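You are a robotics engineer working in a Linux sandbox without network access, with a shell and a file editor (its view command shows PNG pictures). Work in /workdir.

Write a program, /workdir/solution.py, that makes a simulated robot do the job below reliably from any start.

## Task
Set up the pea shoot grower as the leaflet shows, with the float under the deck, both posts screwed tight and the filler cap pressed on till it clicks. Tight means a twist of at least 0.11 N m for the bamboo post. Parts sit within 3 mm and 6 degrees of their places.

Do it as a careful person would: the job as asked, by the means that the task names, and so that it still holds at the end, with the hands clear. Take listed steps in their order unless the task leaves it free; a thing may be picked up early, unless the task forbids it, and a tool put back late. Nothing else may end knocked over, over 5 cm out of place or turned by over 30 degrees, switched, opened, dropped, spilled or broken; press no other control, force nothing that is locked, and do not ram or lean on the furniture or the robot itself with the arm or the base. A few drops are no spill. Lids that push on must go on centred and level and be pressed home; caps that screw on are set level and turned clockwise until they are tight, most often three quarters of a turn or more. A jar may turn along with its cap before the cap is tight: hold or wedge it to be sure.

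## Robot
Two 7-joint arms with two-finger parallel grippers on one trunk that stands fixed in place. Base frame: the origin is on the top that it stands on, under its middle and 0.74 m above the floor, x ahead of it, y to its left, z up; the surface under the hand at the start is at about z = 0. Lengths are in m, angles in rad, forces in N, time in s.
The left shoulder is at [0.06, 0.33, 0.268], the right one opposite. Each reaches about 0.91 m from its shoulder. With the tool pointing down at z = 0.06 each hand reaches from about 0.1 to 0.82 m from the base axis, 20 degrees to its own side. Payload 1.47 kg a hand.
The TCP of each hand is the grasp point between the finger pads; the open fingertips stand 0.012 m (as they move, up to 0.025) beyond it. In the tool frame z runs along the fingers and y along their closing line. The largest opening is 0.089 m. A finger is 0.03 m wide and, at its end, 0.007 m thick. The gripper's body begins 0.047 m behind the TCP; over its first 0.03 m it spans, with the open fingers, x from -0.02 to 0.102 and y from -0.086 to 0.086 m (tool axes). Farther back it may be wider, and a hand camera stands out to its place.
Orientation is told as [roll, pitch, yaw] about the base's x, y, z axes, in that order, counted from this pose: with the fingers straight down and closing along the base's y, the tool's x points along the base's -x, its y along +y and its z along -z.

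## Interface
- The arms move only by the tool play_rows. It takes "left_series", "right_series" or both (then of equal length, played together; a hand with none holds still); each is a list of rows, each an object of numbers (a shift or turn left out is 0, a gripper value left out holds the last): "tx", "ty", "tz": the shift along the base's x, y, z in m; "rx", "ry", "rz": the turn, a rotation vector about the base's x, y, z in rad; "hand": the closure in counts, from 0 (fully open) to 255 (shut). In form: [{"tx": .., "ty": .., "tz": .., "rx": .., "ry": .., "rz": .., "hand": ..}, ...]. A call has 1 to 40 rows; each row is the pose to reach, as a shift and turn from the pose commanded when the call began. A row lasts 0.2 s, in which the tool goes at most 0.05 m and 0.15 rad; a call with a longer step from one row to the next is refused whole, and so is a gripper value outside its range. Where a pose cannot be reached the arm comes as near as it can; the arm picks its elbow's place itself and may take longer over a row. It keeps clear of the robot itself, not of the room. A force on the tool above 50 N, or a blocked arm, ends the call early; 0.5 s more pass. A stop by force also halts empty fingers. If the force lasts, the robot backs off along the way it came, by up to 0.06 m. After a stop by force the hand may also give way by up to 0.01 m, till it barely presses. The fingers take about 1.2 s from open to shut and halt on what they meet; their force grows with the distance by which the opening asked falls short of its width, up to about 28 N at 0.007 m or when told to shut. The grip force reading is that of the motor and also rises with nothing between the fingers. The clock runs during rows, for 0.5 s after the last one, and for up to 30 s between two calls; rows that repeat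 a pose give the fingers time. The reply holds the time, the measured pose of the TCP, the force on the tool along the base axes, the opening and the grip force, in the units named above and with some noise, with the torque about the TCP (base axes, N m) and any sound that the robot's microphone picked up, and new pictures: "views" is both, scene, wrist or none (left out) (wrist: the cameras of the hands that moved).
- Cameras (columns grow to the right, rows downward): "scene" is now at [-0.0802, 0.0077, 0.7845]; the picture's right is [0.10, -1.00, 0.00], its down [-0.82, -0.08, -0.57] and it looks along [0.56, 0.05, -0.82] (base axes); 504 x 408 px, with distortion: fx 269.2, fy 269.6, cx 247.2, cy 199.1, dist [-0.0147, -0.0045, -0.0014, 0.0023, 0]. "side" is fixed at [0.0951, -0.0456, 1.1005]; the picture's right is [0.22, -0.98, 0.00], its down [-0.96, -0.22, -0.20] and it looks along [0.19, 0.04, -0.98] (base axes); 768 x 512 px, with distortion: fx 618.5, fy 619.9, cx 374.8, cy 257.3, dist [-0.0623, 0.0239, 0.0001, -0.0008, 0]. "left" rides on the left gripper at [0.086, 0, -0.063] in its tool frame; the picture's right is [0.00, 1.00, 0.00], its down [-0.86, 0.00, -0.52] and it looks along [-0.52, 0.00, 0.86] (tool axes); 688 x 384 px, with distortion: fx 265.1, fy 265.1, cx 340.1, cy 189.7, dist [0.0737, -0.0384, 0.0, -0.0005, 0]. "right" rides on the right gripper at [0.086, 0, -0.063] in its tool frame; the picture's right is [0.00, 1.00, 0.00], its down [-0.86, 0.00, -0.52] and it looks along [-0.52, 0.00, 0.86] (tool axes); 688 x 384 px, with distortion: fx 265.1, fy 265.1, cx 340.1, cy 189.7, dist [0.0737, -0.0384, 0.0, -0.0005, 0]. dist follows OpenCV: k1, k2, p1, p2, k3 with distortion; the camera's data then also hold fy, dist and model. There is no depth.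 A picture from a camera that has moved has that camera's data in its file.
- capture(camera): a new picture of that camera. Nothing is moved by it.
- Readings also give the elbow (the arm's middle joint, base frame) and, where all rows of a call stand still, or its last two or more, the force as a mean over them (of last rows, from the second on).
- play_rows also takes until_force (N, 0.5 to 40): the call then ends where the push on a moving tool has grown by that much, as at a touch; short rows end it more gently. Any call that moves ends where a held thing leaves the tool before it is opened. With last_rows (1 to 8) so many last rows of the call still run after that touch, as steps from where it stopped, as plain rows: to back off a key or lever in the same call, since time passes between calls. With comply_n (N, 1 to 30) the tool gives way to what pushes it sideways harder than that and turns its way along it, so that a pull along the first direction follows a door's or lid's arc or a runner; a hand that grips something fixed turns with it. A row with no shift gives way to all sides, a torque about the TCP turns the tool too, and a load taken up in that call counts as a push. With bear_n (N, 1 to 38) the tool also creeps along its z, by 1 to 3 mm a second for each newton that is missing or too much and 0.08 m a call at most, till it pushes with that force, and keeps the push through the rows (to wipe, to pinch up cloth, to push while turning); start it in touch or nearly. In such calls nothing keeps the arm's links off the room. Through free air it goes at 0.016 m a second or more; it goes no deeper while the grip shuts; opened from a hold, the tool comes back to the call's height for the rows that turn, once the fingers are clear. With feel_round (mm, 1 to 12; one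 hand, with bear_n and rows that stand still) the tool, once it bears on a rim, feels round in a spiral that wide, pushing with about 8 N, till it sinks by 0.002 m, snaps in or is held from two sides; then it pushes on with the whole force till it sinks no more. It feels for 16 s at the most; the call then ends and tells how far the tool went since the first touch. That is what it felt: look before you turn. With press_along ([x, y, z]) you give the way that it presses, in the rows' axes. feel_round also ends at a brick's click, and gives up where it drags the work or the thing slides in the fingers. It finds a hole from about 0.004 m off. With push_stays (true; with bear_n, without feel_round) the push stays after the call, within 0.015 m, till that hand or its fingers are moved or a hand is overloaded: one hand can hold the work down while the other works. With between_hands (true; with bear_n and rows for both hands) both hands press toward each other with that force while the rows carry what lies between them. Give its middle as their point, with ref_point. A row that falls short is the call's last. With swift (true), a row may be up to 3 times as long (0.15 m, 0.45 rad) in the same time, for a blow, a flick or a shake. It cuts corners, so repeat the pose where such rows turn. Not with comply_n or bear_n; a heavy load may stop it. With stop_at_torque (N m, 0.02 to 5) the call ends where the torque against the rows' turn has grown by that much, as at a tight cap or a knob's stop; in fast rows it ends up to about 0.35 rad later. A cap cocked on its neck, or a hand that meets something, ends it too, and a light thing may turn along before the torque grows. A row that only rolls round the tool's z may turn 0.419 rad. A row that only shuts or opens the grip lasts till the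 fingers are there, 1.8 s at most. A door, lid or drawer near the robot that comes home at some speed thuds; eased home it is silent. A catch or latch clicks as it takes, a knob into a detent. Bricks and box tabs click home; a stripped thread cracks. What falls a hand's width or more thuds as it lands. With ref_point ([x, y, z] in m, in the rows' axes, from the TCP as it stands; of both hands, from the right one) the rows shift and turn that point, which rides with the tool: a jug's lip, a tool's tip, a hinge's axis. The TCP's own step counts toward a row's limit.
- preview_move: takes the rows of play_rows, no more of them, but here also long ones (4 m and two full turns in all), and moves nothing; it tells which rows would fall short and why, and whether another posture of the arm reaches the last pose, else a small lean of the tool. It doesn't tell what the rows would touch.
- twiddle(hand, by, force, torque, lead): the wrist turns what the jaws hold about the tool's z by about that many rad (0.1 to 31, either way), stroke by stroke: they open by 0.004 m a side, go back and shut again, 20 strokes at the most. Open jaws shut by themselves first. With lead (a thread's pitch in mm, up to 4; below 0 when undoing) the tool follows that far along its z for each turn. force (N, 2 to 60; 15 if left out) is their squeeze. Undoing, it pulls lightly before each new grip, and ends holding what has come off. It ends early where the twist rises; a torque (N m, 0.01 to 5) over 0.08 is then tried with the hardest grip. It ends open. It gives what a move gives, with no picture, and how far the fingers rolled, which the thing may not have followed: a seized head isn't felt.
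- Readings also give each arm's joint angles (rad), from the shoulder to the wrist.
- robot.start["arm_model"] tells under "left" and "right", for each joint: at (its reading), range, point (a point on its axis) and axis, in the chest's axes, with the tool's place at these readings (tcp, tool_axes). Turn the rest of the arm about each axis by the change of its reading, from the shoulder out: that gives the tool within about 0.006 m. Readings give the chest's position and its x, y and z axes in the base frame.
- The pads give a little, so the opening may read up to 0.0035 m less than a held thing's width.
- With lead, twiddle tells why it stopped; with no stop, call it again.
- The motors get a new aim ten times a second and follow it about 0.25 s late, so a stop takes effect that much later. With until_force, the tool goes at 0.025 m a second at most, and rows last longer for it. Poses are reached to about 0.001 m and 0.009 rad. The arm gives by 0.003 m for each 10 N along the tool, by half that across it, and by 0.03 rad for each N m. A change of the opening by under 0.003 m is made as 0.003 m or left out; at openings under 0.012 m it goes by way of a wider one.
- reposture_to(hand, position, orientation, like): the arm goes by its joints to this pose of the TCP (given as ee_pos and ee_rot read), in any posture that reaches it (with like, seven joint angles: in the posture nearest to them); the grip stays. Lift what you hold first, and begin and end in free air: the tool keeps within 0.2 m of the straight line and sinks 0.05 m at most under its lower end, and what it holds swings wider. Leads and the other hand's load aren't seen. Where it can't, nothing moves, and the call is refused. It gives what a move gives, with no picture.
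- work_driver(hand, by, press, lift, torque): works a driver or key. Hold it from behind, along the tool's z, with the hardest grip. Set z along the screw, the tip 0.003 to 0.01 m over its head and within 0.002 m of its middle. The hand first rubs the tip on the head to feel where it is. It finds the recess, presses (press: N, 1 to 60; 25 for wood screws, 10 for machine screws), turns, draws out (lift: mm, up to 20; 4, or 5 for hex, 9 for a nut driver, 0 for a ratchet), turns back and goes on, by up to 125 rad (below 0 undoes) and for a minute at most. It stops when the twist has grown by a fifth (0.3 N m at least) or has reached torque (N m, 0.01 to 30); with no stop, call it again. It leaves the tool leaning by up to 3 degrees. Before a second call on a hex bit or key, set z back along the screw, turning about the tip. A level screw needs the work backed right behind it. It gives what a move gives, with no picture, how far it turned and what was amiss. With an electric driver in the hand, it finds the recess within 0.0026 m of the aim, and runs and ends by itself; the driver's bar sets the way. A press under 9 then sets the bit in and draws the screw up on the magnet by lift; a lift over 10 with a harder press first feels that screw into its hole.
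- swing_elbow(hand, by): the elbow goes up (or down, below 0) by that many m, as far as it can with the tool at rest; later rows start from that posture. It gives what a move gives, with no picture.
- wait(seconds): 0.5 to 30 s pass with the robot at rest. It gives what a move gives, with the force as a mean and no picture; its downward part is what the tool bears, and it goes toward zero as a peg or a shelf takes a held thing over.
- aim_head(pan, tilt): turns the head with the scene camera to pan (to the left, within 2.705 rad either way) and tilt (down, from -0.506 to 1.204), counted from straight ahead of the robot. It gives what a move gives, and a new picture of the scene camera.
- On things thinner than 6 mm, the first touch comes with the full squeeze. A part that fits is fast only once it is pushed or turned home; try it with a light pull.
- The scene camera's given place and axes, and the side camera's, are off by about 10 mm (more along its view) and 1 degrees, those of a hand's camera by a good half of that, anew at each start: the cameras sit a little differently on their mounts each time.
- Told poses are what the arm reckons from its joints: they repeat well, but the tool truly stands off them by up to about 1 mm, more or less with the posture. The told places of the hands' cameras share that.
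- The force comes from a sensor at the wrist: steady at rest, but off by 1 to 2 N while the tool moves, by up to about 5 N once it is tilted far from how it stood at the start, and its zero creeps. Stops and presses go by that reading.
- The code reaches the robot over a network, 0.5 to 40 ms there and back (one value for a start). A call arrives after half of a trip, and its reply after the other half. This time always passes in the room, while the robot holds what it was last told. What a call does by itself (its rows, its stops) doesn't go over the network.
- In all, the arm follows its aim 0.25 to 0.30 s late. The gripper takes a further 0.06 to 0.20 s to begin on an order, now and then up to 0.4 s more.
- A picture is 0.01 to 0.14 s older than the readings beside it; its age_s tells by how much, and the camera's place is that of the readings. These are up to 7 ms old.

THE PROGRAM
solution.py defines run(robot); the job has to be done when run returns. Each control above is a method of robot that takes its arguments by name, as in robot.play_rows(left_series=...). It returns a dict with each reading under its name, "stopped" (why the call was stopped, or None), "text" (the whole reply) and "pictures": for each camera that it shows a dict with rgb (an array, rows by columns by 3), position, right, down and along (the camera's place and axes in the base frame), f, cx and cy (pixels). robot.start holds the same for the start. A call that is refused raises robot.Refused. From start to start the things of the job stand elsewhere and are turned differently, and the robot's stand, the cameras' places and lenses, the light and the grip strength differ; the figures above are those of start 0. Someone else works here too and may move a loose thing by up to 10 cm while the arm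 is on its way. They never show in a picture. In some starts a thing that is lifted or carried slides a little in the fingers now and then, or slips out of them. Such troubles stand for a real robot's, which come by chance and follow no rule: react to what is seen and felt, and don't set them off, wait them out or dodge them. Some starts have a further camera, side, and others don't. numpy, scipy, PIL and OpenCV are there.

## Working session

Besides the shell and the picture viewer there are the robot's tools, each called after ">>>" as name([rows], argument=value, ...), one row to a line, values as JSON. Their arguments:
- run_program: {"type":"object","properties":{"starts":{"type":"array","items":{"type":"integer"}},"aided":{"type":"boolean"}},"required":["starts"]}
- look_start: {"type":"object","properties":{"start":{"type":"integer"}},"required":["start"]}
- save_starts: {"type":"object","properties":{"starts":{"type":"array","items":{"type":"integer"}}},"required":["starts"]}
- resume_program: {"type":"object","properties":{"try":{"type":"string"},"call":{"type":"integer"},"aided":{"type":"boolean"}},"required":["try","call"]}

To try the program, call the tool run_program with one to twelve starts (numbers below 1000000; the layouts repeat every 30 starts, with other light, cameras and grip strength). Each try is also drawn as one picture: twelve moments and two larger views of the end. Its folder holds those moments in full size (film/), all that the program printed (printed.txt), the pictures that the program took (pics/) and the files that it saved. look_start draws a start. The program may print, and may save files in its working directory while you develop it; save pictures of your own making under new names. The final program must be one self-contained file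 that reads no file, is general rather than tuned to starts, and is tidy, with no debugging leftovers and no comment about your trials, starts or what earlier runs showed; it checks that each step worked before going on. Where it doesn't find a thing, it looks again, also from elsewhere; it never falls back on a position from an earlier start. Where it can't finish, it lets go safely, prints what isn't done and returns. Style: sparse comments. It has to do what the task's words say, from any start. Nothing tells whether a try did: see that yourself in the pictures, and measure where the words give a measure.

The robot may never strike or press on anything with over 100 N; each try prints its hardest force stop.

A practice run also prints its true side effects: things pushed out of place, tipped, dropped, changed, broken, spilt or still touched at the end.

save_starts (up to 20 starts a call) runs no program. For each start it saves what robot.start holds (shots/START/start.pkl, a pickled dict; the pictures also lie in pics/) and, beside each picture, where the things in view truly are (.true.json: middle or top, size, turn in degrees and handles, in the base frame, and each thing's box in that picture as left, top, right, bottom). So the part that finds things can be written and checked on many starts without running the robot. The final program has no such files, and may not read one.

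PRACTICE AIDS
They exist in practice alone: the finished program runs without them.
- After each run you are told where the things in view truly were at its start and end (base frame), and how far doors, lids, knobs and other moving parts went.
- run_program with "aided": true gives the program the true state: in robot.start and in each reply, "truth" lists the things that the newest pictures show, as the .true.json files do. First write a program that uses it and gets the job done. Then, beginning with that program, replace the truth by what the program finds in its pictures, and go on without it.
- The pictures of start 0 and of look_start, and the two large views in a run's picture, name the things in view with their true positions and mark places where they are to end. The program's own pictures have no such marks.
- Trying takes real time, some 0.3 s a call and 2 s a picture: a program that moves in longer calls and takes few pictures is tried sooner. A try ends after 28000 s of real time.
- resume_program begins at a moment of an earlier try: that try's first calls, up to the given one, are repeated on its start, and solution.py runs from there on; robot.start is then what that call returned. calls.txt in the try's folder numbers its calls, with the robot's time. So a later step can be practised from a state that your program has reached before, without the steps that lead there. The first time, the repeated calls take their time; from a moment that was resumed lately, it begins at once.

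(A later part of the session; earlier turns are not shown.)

>>> run_program(starts=[47,48,50,51,52,53,55,56,58,59,71,74], aided=true)

```text
start 47: the program ran to its end; ended at 709 s after 226 calls; force stops 0; side effects: none; picture: runs/027_start47/film.png
truly, at the start (base frame, m): grower trough middle [0.332, -0.022, 0.043], turned -171.0 degrees; water float middle [0.242, 0.328, 0.045], turned -95.0 degrees; pot deck middle [0.444, 0.346, 0.031], turned -95.0 degrees; plant pot middle [0.354, -0.209, 0.032], turned -90.0 degrees; seedling middle [0.249, -0.208, 0.041], turned -90.0 degrees; seedling dome middle [0.459, -0.209, 0.043], turned -90.0 degrees; plant pot middle [0.353, -0.294, 0.032], turned -90.0 degrees; seedling middle [0.248, -0.293, 0.041], turned -90.0 degrees; seedling dome middle [0.458, -0.294, 0.043], turned -90.0 degrees; plant pot middle [0.353, -0.379, 0.032], turned -90.0 degrees; seedling middle [0.248, -0.378, 0.041], turned -90.0 degrees; seedling dome middle [0.458, -0.379, 0.043], turned -90.0 degrees; bamboo rail middle [0.34, 0.355, 0.018], turned -95.0 degrees; filler cap middle [0.237, 0.269, 0.012], turned -95.0 degrees; bamboo post middle [0.253, 0.458, 0.07], turned -95.0 degrees; bamboo post middle [0.248, 0.393, 0.07], turned -95.0 degrees
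truly, at the end (base frame, m): grower trough middle [0.332, -0.022, 0.043], turned -171.0 degrees; water float middle [0.286, 0.018, 0.049], turned -42.0 degrees; pot deck middle [0.33, -0.008, 0.075], turned -171.0 degrees; plant pot middle [0.409, -0.009, 0.053], turned -66.0 degrees; seedling middle [0.409, -0.009, 0.066], turned 8.0 degrees; seedling dome middle [0.408, -0.008, 0.108], turned -52.0 degrees; plant pot middle [0.331, -0.021, 0.053], turned -36.0 degrees; seedling middle [0.332, -0.021, 0.066], turned -37.0 degrees; seedling dome middle [0.331, -0.02, 0.108], turned -52.0 degrees; plant pot middle [0.254, -0.033, 0.053], turned 8.0 degrees; seedling middle [0.253, -0.033, 0.066], turned -19.0 degrees; seedling dome middle [0.256, -0.033, 0.108], turned -22.0 degrees; bamboo rail middle [0.341, -0.079, 0.193], turned -171.0 degrees; filler cap middle [0.364, 0.029, 0.084], turned -116.0 degrees; bamboo post middle [0.242, -0.094, 0.138], turned 171.0 degrees; bamboo post middle [0.439, -0.063, 0.138], turned -154.0 degrees
t486 seedling: it is not in the fingers as it should be
real 940 cpu 37

start 48: the program ran to its end; ended at 673 s after 213 calls; force stops 0; side effects: none; picture: runs/027_start48/film.png
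truly, at the start (base frame, m): grower trough middle [0.372, 0.067, 0.043], turned -162.0 degrees; water float middle [0.263, 0.295, 0.045], turned -90.0 degrees; pot deck middle [0.463, 0.33, 0.031], turned -90.0 degrees; plant pot middle [0.338, -0.208, 0.032], turned -84.0 degrees; seedling middle [0.234, -0.219, 0.041], turned -84.0 degrees; seedling dome middle [0.443, -0.196, 0.043], turned -84.0 degrees; plant pot middle [0.364, -0.296, 0.032], turned -48.0 degrees; seedling middle [0.243, -0.303, 0.041], turned -84.0 degrees; seedling dome middle [0.452, -0.281, 0.043], turned -84.0 degrees; plant pot middle [0.357, -0.377, 0.032], turned -84.0 degrees; seedling middle [0.252, -0.388, 0.041], turned -84.0 degrees; seedling dome middle [0.461, -0.365, 0.043], turned -84.0 degrees; bamboo rail middle [0.358, 0.33, 0.018], turned -90.0 degrees; filler cap middle [0.263, 0.235, 0.012], turned -90.0 degrees; bamboo post middle [0.263, 0.425, 0.07], turned -90.0 degrees; bamboo post middle [0.263, 0.36, 0.07], turned -90.0 degrees
truly, at the end (base frame, m): grower trough middle [0.372, 0.066, 0.043], turned -162.0 degrees; water float middle [0.321, 0.099, 0.049], turned -132.0 degrees; pot deck middle [0.368, 0.081, 0.075], turned -162.0 degrees; plant pot middle [0.447, 0.091, 0.053], turned -46.0 degrees; seedling middle [0.446, 0.09, 0.066], turned -52.0 degrees; seedling dome middle [0.448, 0.091, 0.108], turned -52.0 degrees; plant pot middle [0.373, 0.068, 0.053], turned 0.0 degrees; seedling middle [0.373, 0.067, 0.066], turned -19.0 degrees; seedling dome middle [0.372, 0.067, 0.108], turned -36.0 degrees; plant pot middle [0.298, 0.043, 0.053], turned 24.0 degrees; seedling middle [0.298, 0.042, 0.066], turned -9.0 degrees; seedling dome middle [0.298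, 0.043, 0.108], turned -19.0 degrees; bamboo rail middle [0.391, 0.012, 0.193], turned -162.0 degrees; filler cap middle [0.396, 0.122, 0.084], turned -102.0 degrees; bamboo post middle [0.295, -0.019, 0.138], turned -176.0 degrees; bamboo post middle [0.485, 0.043, 0.138], turned -123.0 degrees
real 883 cpu 31

start 50: the program ran to its end; ended at 680 s after 220 calls; force stops 0; side effects: none; picture: runs/027_start50/film.png
truly, at the start (base frame, m): grower trough middle [0.334, 0.028, 0.043], turned -112.0 degrees; water float middle [0.258, 0.297, 0.045], turned -90.0 degrees; pot deck middle [0.458, 0.331, 0.031], turned -91.0 degrees; plant pot middle [0.358, -0.2, 0.032], turned -89.0 degrees; seedling middle [0.253, -0.201, 0.041], turned -89.0 degrees; seedling dome middle [0.463, -0.199, 0.043], turned -89.0 degrees; plant pot middle [0.325, -0.292, 0.032], turned -139.0 degrees; seedling middle [0.254, -0.286, 0.041], turned -89.0 degrees; seedling dome middle [0.464, -0.284, 0.043], turned -89.0 degrees; plant pot middle [0.36, -0.37, 0.032], turned -89.0 degrees; seedling middle [0.255, -0.371, 0.041], turned -89.0 degrees; seedling dome middle [0.465, -0.369, 0.043], turned -89.0 degrees; bamboo rail middle [0.353, 0.332, 0.018], turned -90.0 degrees; filler cap middle [0.258, 0.237, 0.012], turned -90.0 degrees; bamboo post middle [0.259, 0.427, 0.07], turned -90.0 degrees; bamboo post middle [0.259, 0.362, 0.07], turned -90.0 degrees
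truly, at the end (base frame, m): grower trough middle [0.334, 0.028, 0.043], turned -112.0 degrees; water float middle [0.277, 0.009, 0.049], turned -142.0 degrees; pot deck middle [0.321, 0.032, 0.075], turned -112.0 degrees; plant pot middle [0.364, 0.099, 0.053], turned 38.0 degrees; seedling middle [0.364, 0.1, 0.066], turned -66.0 degrees; seedling dome middle [0.364, 0.099, 0.108], turned -7.0 degrees; plant pot middle [0.334, 0.027, 0.053], turned -127.0 degrees; seedling middle [0.334, 0.028, 0.066], turned 24.0 degrees; seedling dome middle [0.334, 0.026, 0.108], turned -36.0 degrees; plant pot middle [0.305, -0.045, 0.053], turned -22.0 degrees; seedling middle [0.303, -0.046, 0.066], turned 16.0 degrees; seedling dome middle [0.304, -0.045, 0.108], turned -21.0 degrees; bamboo rail middle [0.387, 0.006, 0.193], turned -112.0 degrees; filler cap middle [0.307, 0.08, 0.084], turned -113.0 degrees; bamboo post middle [0.35, -0.086, 0.138], turned -168.0 degrees; bamboo post middle [0.425, 0.099, 0.138], turned -126.0 degrees
real 889 cpu 27

start 51: the program ran to its end; ended at 688 s after 219 calls; force stops 0; side effects: none; picture: runs/027_start51/film.png
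truly, at the start (base frame, m): grower trough middle [0.348, 0.034, 0.043], turned -163.0 degrees; water float middle [0.242, 0.307, 0.045], turned -94.0 degrees; pot deck middle [0.444, 0.328, 0.031], turned -94.0 degrees; plant pot middle [0.345, -0.218, 0.032], turned -87.0 degrees; seedling middle [0.241, -0.224, 0.041], turned -87.0 degrees; seedling dome middle [0.45, -0.213, 0.043], turned -87.0 degrees; plant pot middle [0.383, -0.311, 0.032], turned -179.0 degrees; seedling middle [0.245, -0.309, 0.041], turned -87.0 degrees; seedling dome middle [0.455, -0.297, 0.043], turned -87.0 degrees; plant pot middle [0.355, -0.388, 0.032], turned -87.0 degrees; seedling middle [0.25, -0.394, 0.041], turned -87.0 degrees; seedling dome middle [0.46, -0.382, 0.043], turned -87.0 degrees; bamboo rail middle [0.34, 0.335, 0.018], turned -94.0 degrees; filler cap middle [0.238, 0.247, 0.012], turned -94.0 degrees; bamboo post middle [0.252, 0.437, 0.07], turned -94.0 degrees; bamboo post middle [0.247, 0.372, 0.07], turned -94.0 degrees
truly, at the end (base frame, m): grower trough middle [0.348, 0.033, 0.043], turned -163.0 degrees; water float middle [0.297, 0.067, 0.049], turned -33.0 degrees; pot deck middle [0.344, 0.047, 0.075], turned -163.0 degrees; plant pot middle [0.423, 0.057, 0.053], turned -55.0 degrees; seedling middle [0.421, 0.057, 0.066], turned -39.0 degrees; seedling dome middle [0.423, 0.056, 0.108], turned -55.0 degrees; plant pot middle [0.349, 0.035, 0.053], turned -131.0 degrees; seedling middle [0.349, 0.034, 0.066], turned -24.0 degrees; seedling dome middle [0.349, 0.035, 0.108], turned -40.0 degrees; plant pot middle [0.275, 0.011, 0.053], turned 20.0 degrees; seedling middle [0.274, 0.011, 0.066], turned -8.0 degrees; seedling dome middle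 [0.275, 0.011, 0.108], turned -24.0 degrees; bamboo rail middle [0.364, -0.022, 0.193], turned -163.0 degrees; filler cap middle [0.373, 0.088, 0.084], turned -107.0 degrees; bamboo post middle [0.269, -0.05, 0.138], turned 178.0 degrees; bamboo post middle [0.46, 0.008, 0.138], turned -149.0 degrees
t606 dome: it is no longer where it was seen
real 877 cpu 34

start 52: the program ran to its end; ended at 676 s after 216 calls; force stops 0; side effects: none; picture: runs/027_start52/film.png
truly, at the start (base frame, m): grower trough middle [0.364, -0.064, 0.043], turned -166.0 degrees; water float middle [0.248, 0.193, 0.045], turned -93.0 degrees; pot deck middle [0.45, 0.218, 0.031], turned -93.0 degrees; plant pot middle [0.343, -0.295, 0.032], turned -88.0 degrees; seedling middle [0.238, -0.299, 0.041], turned -88.0 degrees; seedling dome middle [0.448, -0.291, 0.043], turned -88.0 degrees; plant pot middle [0.347, -0.38, 0.032], turned -88.0 degrees; seedling middle [0.242, -0.384, 0.041], turned -88.0 degrees; seedling dome middle [0.451, -0.376, 0.043], turned -88.0 degrees; plant pot middle [0.35, -0.465, 0.032], turned -88.0 degrees; seedling middle [0.245, -0.469, 0.041], turned -88.0 degrees; seedling dome middle [0.455, -0.461, 0.043], turned -88.0 degrees; bamboo rail middle [0.345, 0.223, 0.018], turned -93.0 degrees; filler cap middle [0.245, 0.133, 0.012], turned -93.0 degrees; bamboo post middle [0.255, 0.323, 0.07], turned -93.0 degrees; bamboo post middle [0.252, 0.258, 0.07], turned -93.0 degrees
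truly, at the end (base frame, m): grower trough middle [0.364, -0.065, 0.043], turned -166.0 degrees; water float middle [0.315, -0.029, 0.049], turned -19.0 degrees; pot deck middle [0.361, -0.051, 0.075], turned -166.0 degrees; plant pot middle [0.439, -0.047, 0.053], turned -59.0 degrees; seedling middle [0.438, -0.047, 0.066], turned -29.0 degrees; seedling dome middle [0.44, -0.047, 0.108], turned -44.0 degrees; plant pot middle [0.364, -0.064, 0.053], turned -24.0 degrees; seedling middle [0.362, -0.064, 0.066], turned 0.0 degrees; seedling dome middle [0.364, -0.064, 0.108], turned -45.0 degrees; plant pot middle [0.287, -0.083, 0.053], turned 30.0 degrees; seedling middle [0.288, -0.083, 0.066], turned 5.0 degrees; seedling dome middle [0.288, -0.083, 0.108], turned -31.0 degrees; bamboo rail middle [0.378, -0.121, 0.193], turned -166.0 degrees; filler cap middle [0.391, -0.012, 0.084], turned -94.0 degrees; bamboo post middle [0.28, -0.144, 0.138], turned -149.0 degrees; bamboo post middle [0.475, -0.097, 0.138], turned -121.0 degrees
real 856 cpu 30

start 53: the program ran to its end; ended at 698 s after 223 calls; force stops 0; side effects: none; picture: runs/027_start53/film.png
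truly, at the start (base frame, m): grower trough middle [0.341, 0.008, 0.043], turned -158.0 degrees; water float middle [0.249, 0.311, 0.045], turned -94.0 degrees; pot deck middle [0.451, 0.331, 0.031], turned -95.0 degrees; plant pot middle [0.352, -0.203, 0.032], turned -98.0 degrees; seedling middle [0.248, -0.188, 0.041], turned -98.0 degrees; seedling dome middle [0.456, -0.218, 0.043], turned -98.0 degrees; plant pot middle [0.34, -0.287, 0.032], turned -98.0 degrees; seedling middle [0.236, -0.272, 0.041], turned -98.0 degrees; seedling dome middle [0.444, -0.302, 0.043], turned -98.0 degrees; plant pot middle [0.328, -0.371, 0.032], turned -98.0 degrees; seedling middle [0.224, -0.356, 0.041], turned -98.0 degrees; seedling dome middle [0.432, -0.386, 0.043], turned -98.0 degrees; bamboo rail middle [0.346, 0.339, 0.018], turned -94.0 degrees; filler cap middle [0.244, 0.252, 0.012], turned -94.0 degrees; bamboo post middle [0.259, 0.441, 0.07], turned -94.0 degrees; bamboo post middle [0.254, 0.376, 0.07], turned -94.0 degrees
truly, at the end (base frame, m): grower trough middle [0.342, 0.008, 0.043], turned -158.0 degrees; water float middle [0.288, 0.037, 0.049], turned 168.0 degrees; pot deck middle [0.335, 0.022, 0.075], turned -158.0 degrees; plant pot middle [0.413, 0.039, 0.053], turned -61.0 degrees; seedling middle [0.415, 0.04, 0.066], turned 11.0 degrees; seedling dome middle [0.414, 0.039, 0.108], turned -61.0 degrees; plant pot middle [0.34, 0.009, 0.053], turned -46.0 degrees; seedling middle [0.338, 0.008, 0.066], turned -48.0 degrees; seedling dome middle [0.34, 0.009, 0.108], turned -56.0 degrees; plant pot middle [0.269, -0.02, 0.053], turned 29.0 degrees; seedling middle [0.27, -0.021, 0.066], turned -29.0 degrees; seedling dome middle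 [0.27, -0.021, 0.108], turned -31.0 degrees; bamboo rail middle [0.364, -0.046, 0.193], turned -158.0 degrees; filler cap middle [0.359, 0.066, 0.084], turned -117.0 degrees; bamboo post middle [0.271, -0.083, 0.138], turned 158.0 degrees; bamboo post middle [0.456, -0.007, 0.138], turned -141.0 degrees
t596 dome: it is no longer where it was seen
real 906 cpu 34

start 55: the program ran to its end; ended at 705 s after 221 calls; force stops 0; side effects: none; picture: runs/027_start55/film.png
truly, at the start (base frame, m): grower trough middle [0.333, 0.031, 0.043], turned -89.0 degrees; water float middle [0.241, 0.325, 0.045], turned -93.0 degrees; pot deck middle [0.442, 0.351, 0.031], turned -93.0 degrees; plant pot middle [0.337, -0.206, 0.032], turned -85.0 degrees; seedling middle [0.233, -0.215, 0.041], turned -85.0 degrees; seedling dome middle [0.442, -0.197, 0.043], turned -85.0 degrees; plant pot middle [0.344, -0.291, 0.032], turned -85.0 degrees; seedling middle [0.24, -0.3, 0.041], turned -85.0 degrees; seedling dome middle [0.449, -0.282, 0.043], turned -85.0 degrees; plant pot middle [0.352, -0.375, 0.032], turned -85.0 degrees; seedling middle [0.247, -0.384, 0.041], turned -85.0 degrees; seedling dome middle [0.456, -0.367, 0.043], turned -85.0 degrees; bamboo rail middle [0.338, 0.356, 0.018], turned -93.0 degrees; filler cap middle [0.238, 0.265, 0.012], turned -93.0 degrees; bamboo post middle [0.247, 0.455, 0.07], turned -93.0 degrees; bamboo post middle [0.244, 0.39, 0.07], turned -93.0 degrees
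truly, at the end (base frame, m): grower trough middle [0.333, 0.031, 0.043], turned -89.0 degrees; water float middle [0.286, -0.009, 0.049], turned -137.0 degrees; pot deck middle [0.319, 0.029, 0.075], turned -89.0 degrees; plant pot middle [0.332, 0.108, 0.053], turned -39.0 degrees; seedling middle [0.332, 0.109, 0.066], turned -11.0 degrees; seedling dome middle [0.331, 0.108, 0.108], turned 21.0 degrees; plant pot middle [0.333, 0.03, 0.053], turned -55.0 degrees; seedling middle [0.333, 0.031, 0.066], turned 51.0 degrees; seedling dome middle [0.334, 0.03, 0.108], turned -40.0 degrees; plant pot middle [0.335, -0.048, 0.053], turned -10.0 degrees; seedling middle [0.336, -0.046, 0.066], turned 65.0 degrees; seedling dome middle [0.334, -0.047, 0.108], turned 5.0 degrees; bamboo rail middle [0.39, 0.03, 0.193], turned -89.0 degrees; filler cap middle [0.288, 0.068, 0.084], turned -122.0 degrees; bamboo post middle [0.391, -0.069, 0.138], turned -175.0 degrees; bamboo post middle [0.389, 0.131, 0.138], turned -130.0 degrees
real 900 cpu 29

start 56: the program ran to its end; ended at 713 s after 236 calls; force stops 0; side effects: none; picture: runs/027_start56/film.png
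truly, at the start (base frame, m): grower trough middle [0.321, -0.104, 0.043], turned 2.0 degrees; water float middle [0.236, 0.202, 0.045], turned -89.0 degrees; pot deck middle [0.435, 0.24, 0.031], turned -89.0 degrees; plant pot middle [0.333, -0.304, 0.032], turned -84.0 degrees; seedling middle [0.229, -0.315, 0.041], turned -84.0 degrees; seedling dome middle [0.438, -0.293, 0.043], turned -84.0 degrees; plant pot middle [0.328, -0.38, 0.032], turned -64.0 degrees; seedling middle [0.238, -0.4, 0.041], turned -84.0 degrees; seedling dome middle [0.447, -0.377, 0.043], turned -84.0 degrees; plant pot middle [0.352, -0.473, 0.032], turned -84.0 degrees; seedling middle [0.247, -0.484, 0.041], turned -84.0 degrees; seedling dome middle [0.456, -0.462, 0.043], turned -84.0 degrees; bamboo rail middle [0.33, 0.238, 0.018], turned -89.0 degrees; filler cap middle [0.237, 0.142, 0.012], turned -89.0 degrees; bamboo post middle [0.234, 0.332, 0.07], turned -89.0 degrees; bamboo post middle [0.235, 0.267, 0.07], turned -89.0 degrees
truly, at the end (base frame, m): grower trough middle [0.321, -0.103, 0.043], turned 2.0 degrees; water float middle [0.362, -0.149, 0.049], turned -30.0 degrees; pot deck middle [0.323, -0.119, 0.075], turned 2.0 degrees; plant pot middle [0.245, -0.107, 0.053], turned -52.0 degrees; seedling middle [0.245, -0.107, 0.066], turned -50.0 degrees; seedling dome middle [0.244, -0.106, 0.108], turned -82.0 degrees; plant pot middle [0.322, -0.104, 0.053], turned 2.0 degrees; seedling middle [0.321, -0.104, 0.066], turned -23.0 degrees; seedling dome middle [0.322, -0.104, 0.108], turned -37.0 degrees; plant pot middle [0.4, -0.103, 0.053], turned -83.0 degrees; seedling middle [0.401, -0.102, 0.066], turned -100.0 degrees; seedling dome middle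 [0.401, -0.103, 0.108], turned -97.0 degrees; bamboo rail middle [0.319, -0.046, 0.193], turned -178.0 degrees; filler cap middle [0.285, -0.151, 0.084], turned -102.0 degrees; bamboo post middle [0.419, -0.043, 0.138], turned -125.0 degrees; bamboo post middle [0.22, -0.05, 0.138], turned -129.0 degrees
t115 deck: it is not in the fingers as it should be
real 931 cpu 33

start 58: the program ran to its end; ended at 684 s after 222 calls; force stops 0; side effects: none; picture: runs/027_start58/film.png
truly, at the start (base frame, m): grower trough middle [0.345, 0.015, 0.043], turned 147.0 degrees; water float middle [0.254, 0.317, 0.045], turned -86.0 degrees; pot deck middle [0.451, 0.365, 0.031], turned -86.0 degrees; plant pot middle [0.343, -0.194, 0.032], turned -89.0 degrees; seedling middle [0.238, -0.196, 0.041], turned -89.0 degrees; seedling dome middle [0.448, -0.193, 0.043], turned -89.0 degrees; plant pot middle [0.322, -0.287, 0.032], turned 163.0 degrees; seedling middle [0.24, -0.281, 0.041], turned -89.0 degrees; seedling dome middle [0.45, -0.278, 0.043], turned -89.0 degrees; plant pot middle [0.346, -0.364, 0.032], turned -89.0 degrees; seedling middle [0.241, -0.366, 0.041], turned -89.0 degrees; seedling dome middle [0.451, -0.363, 0.043], turned -89.0 degrees; bamboo rail middle [0.346, 0.358, 0.018], turned -86.0 degrees; filler cap middle [0.257, 0.257, 0.012], turned -86.0 degrees; bamboo post middle [0.245, 0.447, 0.07], turned -86.0 degrees; bamboo post middle [0.249, 0.382, 0.07], turned -86.0 degrees
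truly, at the end (base frame, m): grower trough middle [0.345, 0.014, 0.043], turned 147.0 degrees; water float middle [0.339, 0.075, 0.049], turned -71.0 degrees; pot deck middle [0.353, 0.028, 0.075], turned 147.0 degrees; plant pot middle [0.41, -0.027, 0.053], turned -138.0 degrees; seedling middle [0.41, -0.029, 0.066], turned -77.0 degrees; seedling dome middle [0.411, -0.027, 0.108], turned -62.0 degrees; plant pot middle [0.345, 0.016, 0.053], turned -155.0 degrees; seedling middle [0.347, 0.015, 0.066], turned -45.0 degrees; seedling dome middle [0.345, 0.017, 0.108], turned -48.0 degrees; plant pot middle [0.281, 0.059, 0.053], turned -18.0 degrees; seedling middle [0.281, 0.058, 0.066], turned -19.0 degrees; seedling dome middle [0.281, 0.059, 0.108], turned -32.0 degrees; bamboo rail middle [0.313, -0.034, 0.193], turned 147.0 degrees; filler cap middle [0.402, 0.032, 0.084], turned -103.0 degrees; bamboo post middle [0.23, 0.022, 0.138], turned -177.0 degrees; bamboo post middle [0.397, -0.088, 0.138], turned -148.0 degrees
real 880 cpu 32

start 59: the program ran to its end; ended at 681 s after 219 calls; force stops 0; side effects: none; picture: runs/027_start59/film.png
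truly, at the start (base frame, m): grower trough middle [0.347, 0.049, 0.043], turned -150.0 degrees; water float middle [0.238, 0.309, 0.045], turned -88.0 degrees; pot deck middle [0.437, 0.35, 0.031], turned -88.0 degrees; plant pot middle [0.357, -0.205, 0.032], turned -97.0 degrees; seedling middle [0.253, -0.193, 0.041], turned -97.0 degrees; seedling dome middle [0.461, -0.217, 0.043], turned -97.0 degrees; plant pot middle [0.332, -0.285, 0.032], turned 143.0 degrees; seedling middle [0.243, -0.277, 0.041], turned -97.0 degrees; seedling dome middle [0.452, -0.301, 0.043], turned -97.0 degrees; plant pot middle [0.337, -0.374, 0.032], turned -97.0 degrees; seedling middle [0.233, -0.362, 0.041], turned -97.0 degrees; seedling dome middle [0.442, -0.386, 0.043], turned -97.0 degrees; bamboo rail middle [0.332, 0.347, 0.018], turned -88.0 degrees; filler cap middle [0.24, 0.249, 0.012], turned -88.0 degrees; bamboo post middle [0.234, 0.439, 0.07], turned -88.0 degrees; bamboo post middle [0.236, 0.374, 0.07], turned -88.0 degrees
truly, at the end (base frame, m): grower trough middle [0.347, 0.048, 0.043], turned -151.0 degrees; water float middle [0.29, 0.071, 0.049], turned 167.0 degrees; pot deck middle [0.34, 0.061, 0.075], turned -151.0 degrees; plant pot middle [0.415, 0.087, 0.053], turned -52.0 degrees; seedling middle [0.415, 0.087, 0.066], turned -94.0 degrees; seedling dome middle [0.415, 0.087, 0.108], turned -50.0 degrees; plant pot middle [0.346, 0.049, 0.053], turned -157.0 degrees; seedling middle [0.347, 0.05, 0.066], turned -27.0 degrees; seedling dome middle [0.347, 0.049, 0.108], turned -53.0 degrees; plant pot middle [0.28, 0.011, 0.053], turned -53.0 degrees; seedling middle [0.279, 0.01, 0.066], turned -19.0 degrees; seedling dome middle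 [0.28, 0.011, 0.108], turned -37.0 degrees; bamboo rail middle [0.375, -0.001, 0.193], turned -150.0 degrees; filler cap middle [0.359, 0.108, 0.084], turned -104.0 degrees; bamboo post middle [0.288, -0.051, 0.138], turned -179.0 degrees; bamboo post middle [0.463, 0.048, 0.138], turned -133.0 degrees
t578 dome: it is no longer where it was seen
real 902 cpu 32

start 71: the program ran to its end; ended at 687 s after 218 calls; force stops 0; side effects: none; picture: runs/027_start71/film.png
truly, at the start (base frame, m): grower trough middle [0.358, 0.016, 0.043], turned -83.0 degrees; water float middle [0.241, 0.295, 0.045], turned -96.0 degrees; pot deck middle [0.444, 0.31, 0.031], turned -96.0 degrees; plant pot middle [0.35, -0.195, 0.032], turned -92.0 degrees; seedling middle [0.245, -0.191, 0.041], turned -92.0 degrees; seedling dome middle [0.455, -0.199, 0.043], turned -92.0 degrees; plant pot middle [0.316, -0.281, 0.032], turned 78.0 degrees; seedling middle [0.241, -0.276, 0.041], turned -92.0 degrees; seedling dome middle [0.451, -0.284, 0.043], turned -92.0 degrees; plant pot middle [0.343, -0.365, 0.032], turned -92.0 degrees; seedling middle [0.238, -0.361, 0.041], turned -92.0 degrees; seedling dome middle [0.448, -0.369, 0.043], turned -92.0 degrees; bamboo rail middle [0.339, 0.32, 0.018], turned -96.0 degrees; filler cap middle [0.235, 0.235, 0.012], turned -96.0 degrees; bamboo post middle [0.254, 0.424, 0.07], turned -96.0 degrees; bamboo post middle [0.247, 0.359, 0.07], turned -96.0 degrees
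truly, at the end (base frame, m): grower trough middle [0.358, 0.016, 0.043], turned -83.0 degrees; water float middle [0.316, -0.028, 0.049], turned -135.0 degrees; pot deck middle [0.344, 0.014, 0.075], turned -83.0 degrees; plant pot middle [0.349, 0.094, 0.053], turned -40.0 degrees; seedling middle [0.349, 0.095, 0.066], turned -10.0 degrees; seedling dome middle [0.349, 0.093, 0.108], turned 20.0 degrees; plant pot middle [0.359, 0.016, 0.053], turned 115.0 degrees; seedling middle [0.359, 0.015, 0.066], turned -131.0 degrees; seedling dome middle [0.358, 0.016, 0.108], turned -55.0 degrees; plant pot middle [0.367, -0.061, 0.053], turned -10.0 degrees; seedling middle [0.367, -0.062, 0.066], turned 47.0 degrees; seedling dome middle [0.368, -0.061, 0.108], turned 4.0 degrees; bamboo rail middle [0.415, 0.022, 0.193], turned -83.0 degrees; filler cap middle [0.309, 0.049, 0.084], turned -119.0 degrees; bamboo post middle [0.426, -0.077, 0.138], turned -163.0 degrees; bamboo post middle [0.403, 0.122, 0.138], turned -130.0 degrees
t583 dome: it is no longer where it was seen
real 901 cpu 32

start 74: the program ran to its end; ended at 739 s after 236 calls; force stops 0; side effects: none; picture: runs/027_start74/film.png
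truly, at the start (base frame, m): grower trough middle [0.34, -0.023, 0.043], turned 123.0 degrees; water float middle [0.199, 0.255, 0.045], turned -91.0 degrees; pot deck middle [0.399, 0.287, 0.031], turned -91.0 degrees; plant pot middle [0.305, -0.26, 0.032], turned -91.0 degrees; seedling middle [0.2, -0.259, 0.041], turned -91.0 degrees; seedling dome middle [0.41, -0.261, 0.043], turned -91.0 degrees; plant pot middle [0.304, -0.345, 0.032], turned -91.0 degrees; seedling middle [0.199, -0.343, 0.041], turned -91.0 degrees; seedling dome middle [0.409, -0.346, 0.043], turned -91.0 degrees; plant pot middle [0.303, -0.43, 0.032], turned -91.0 degrees; seedling middle [0.198, -0.428, 0.041], turned -91.0 degrees; seedling dome middle [0.408, -0.431, 0.043], turned -91.0 degrees; bamboo rail middle [0.294, 0.288, 0.018], turned -91.0 degrees; filler cap middle [0.198, 0.195, 0.012], turned -91.0 degrees; bamboo post middle [0.2, 0.385, 0.07], turned -91.0 degrees; bamboo post middle [0.199, 0.32, 0.07], turned -91.0 degrees
truly, at the end (base frame, m): grower trough middle [0.34, -0.023, 0.043], turned 123.0 degrees; water float middle [0.359, 0.035, 0.049], turned -119.0 degrees; pot deck middle [0.353, -0.016, 0.075], turned 122.0 degrees; plant pot middle [0.383, -0.088, 0.053], turned -73.0 degrees; seedling middle [0.381, -0.089, 0.066], turned -90.0 degrees; seedling dome middle [0.383, -0.087, 0.108], turned -73.0 degrees; plant pot middle [0.342, -0.022, 0.053], turned -44.0 degrees; seedling middle [0.341, -0.022, 0.066], turned -55.0 degrees; seedling dome middle [0.342, -0.022, 0.108], turned -43.0 degrees; plant pot middle [0.298, 0.042, 0.053], turned -13.0 degrees; seedling middle [0.298, 0.042, 0.066], turned -46.0 degrees; seedling dome middle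 [0.298, 0.043, 0.108], turned -28.0 degrees; bamboo rail middle [0.292, -0.054, 0.193], turned -57.0 degrees; filler cap middle [0.4, -0.032, 0.084], turned -104.0 degrees; bamboo post middle [0.238, 0.03, 0.138], turned -159.0 degrees; bamboo post middle [0.346, -0.138, 0.138], turned -146.0 degrees
t573 seedling: it is not in the fingers as it should be
real 982 cpu 30
```

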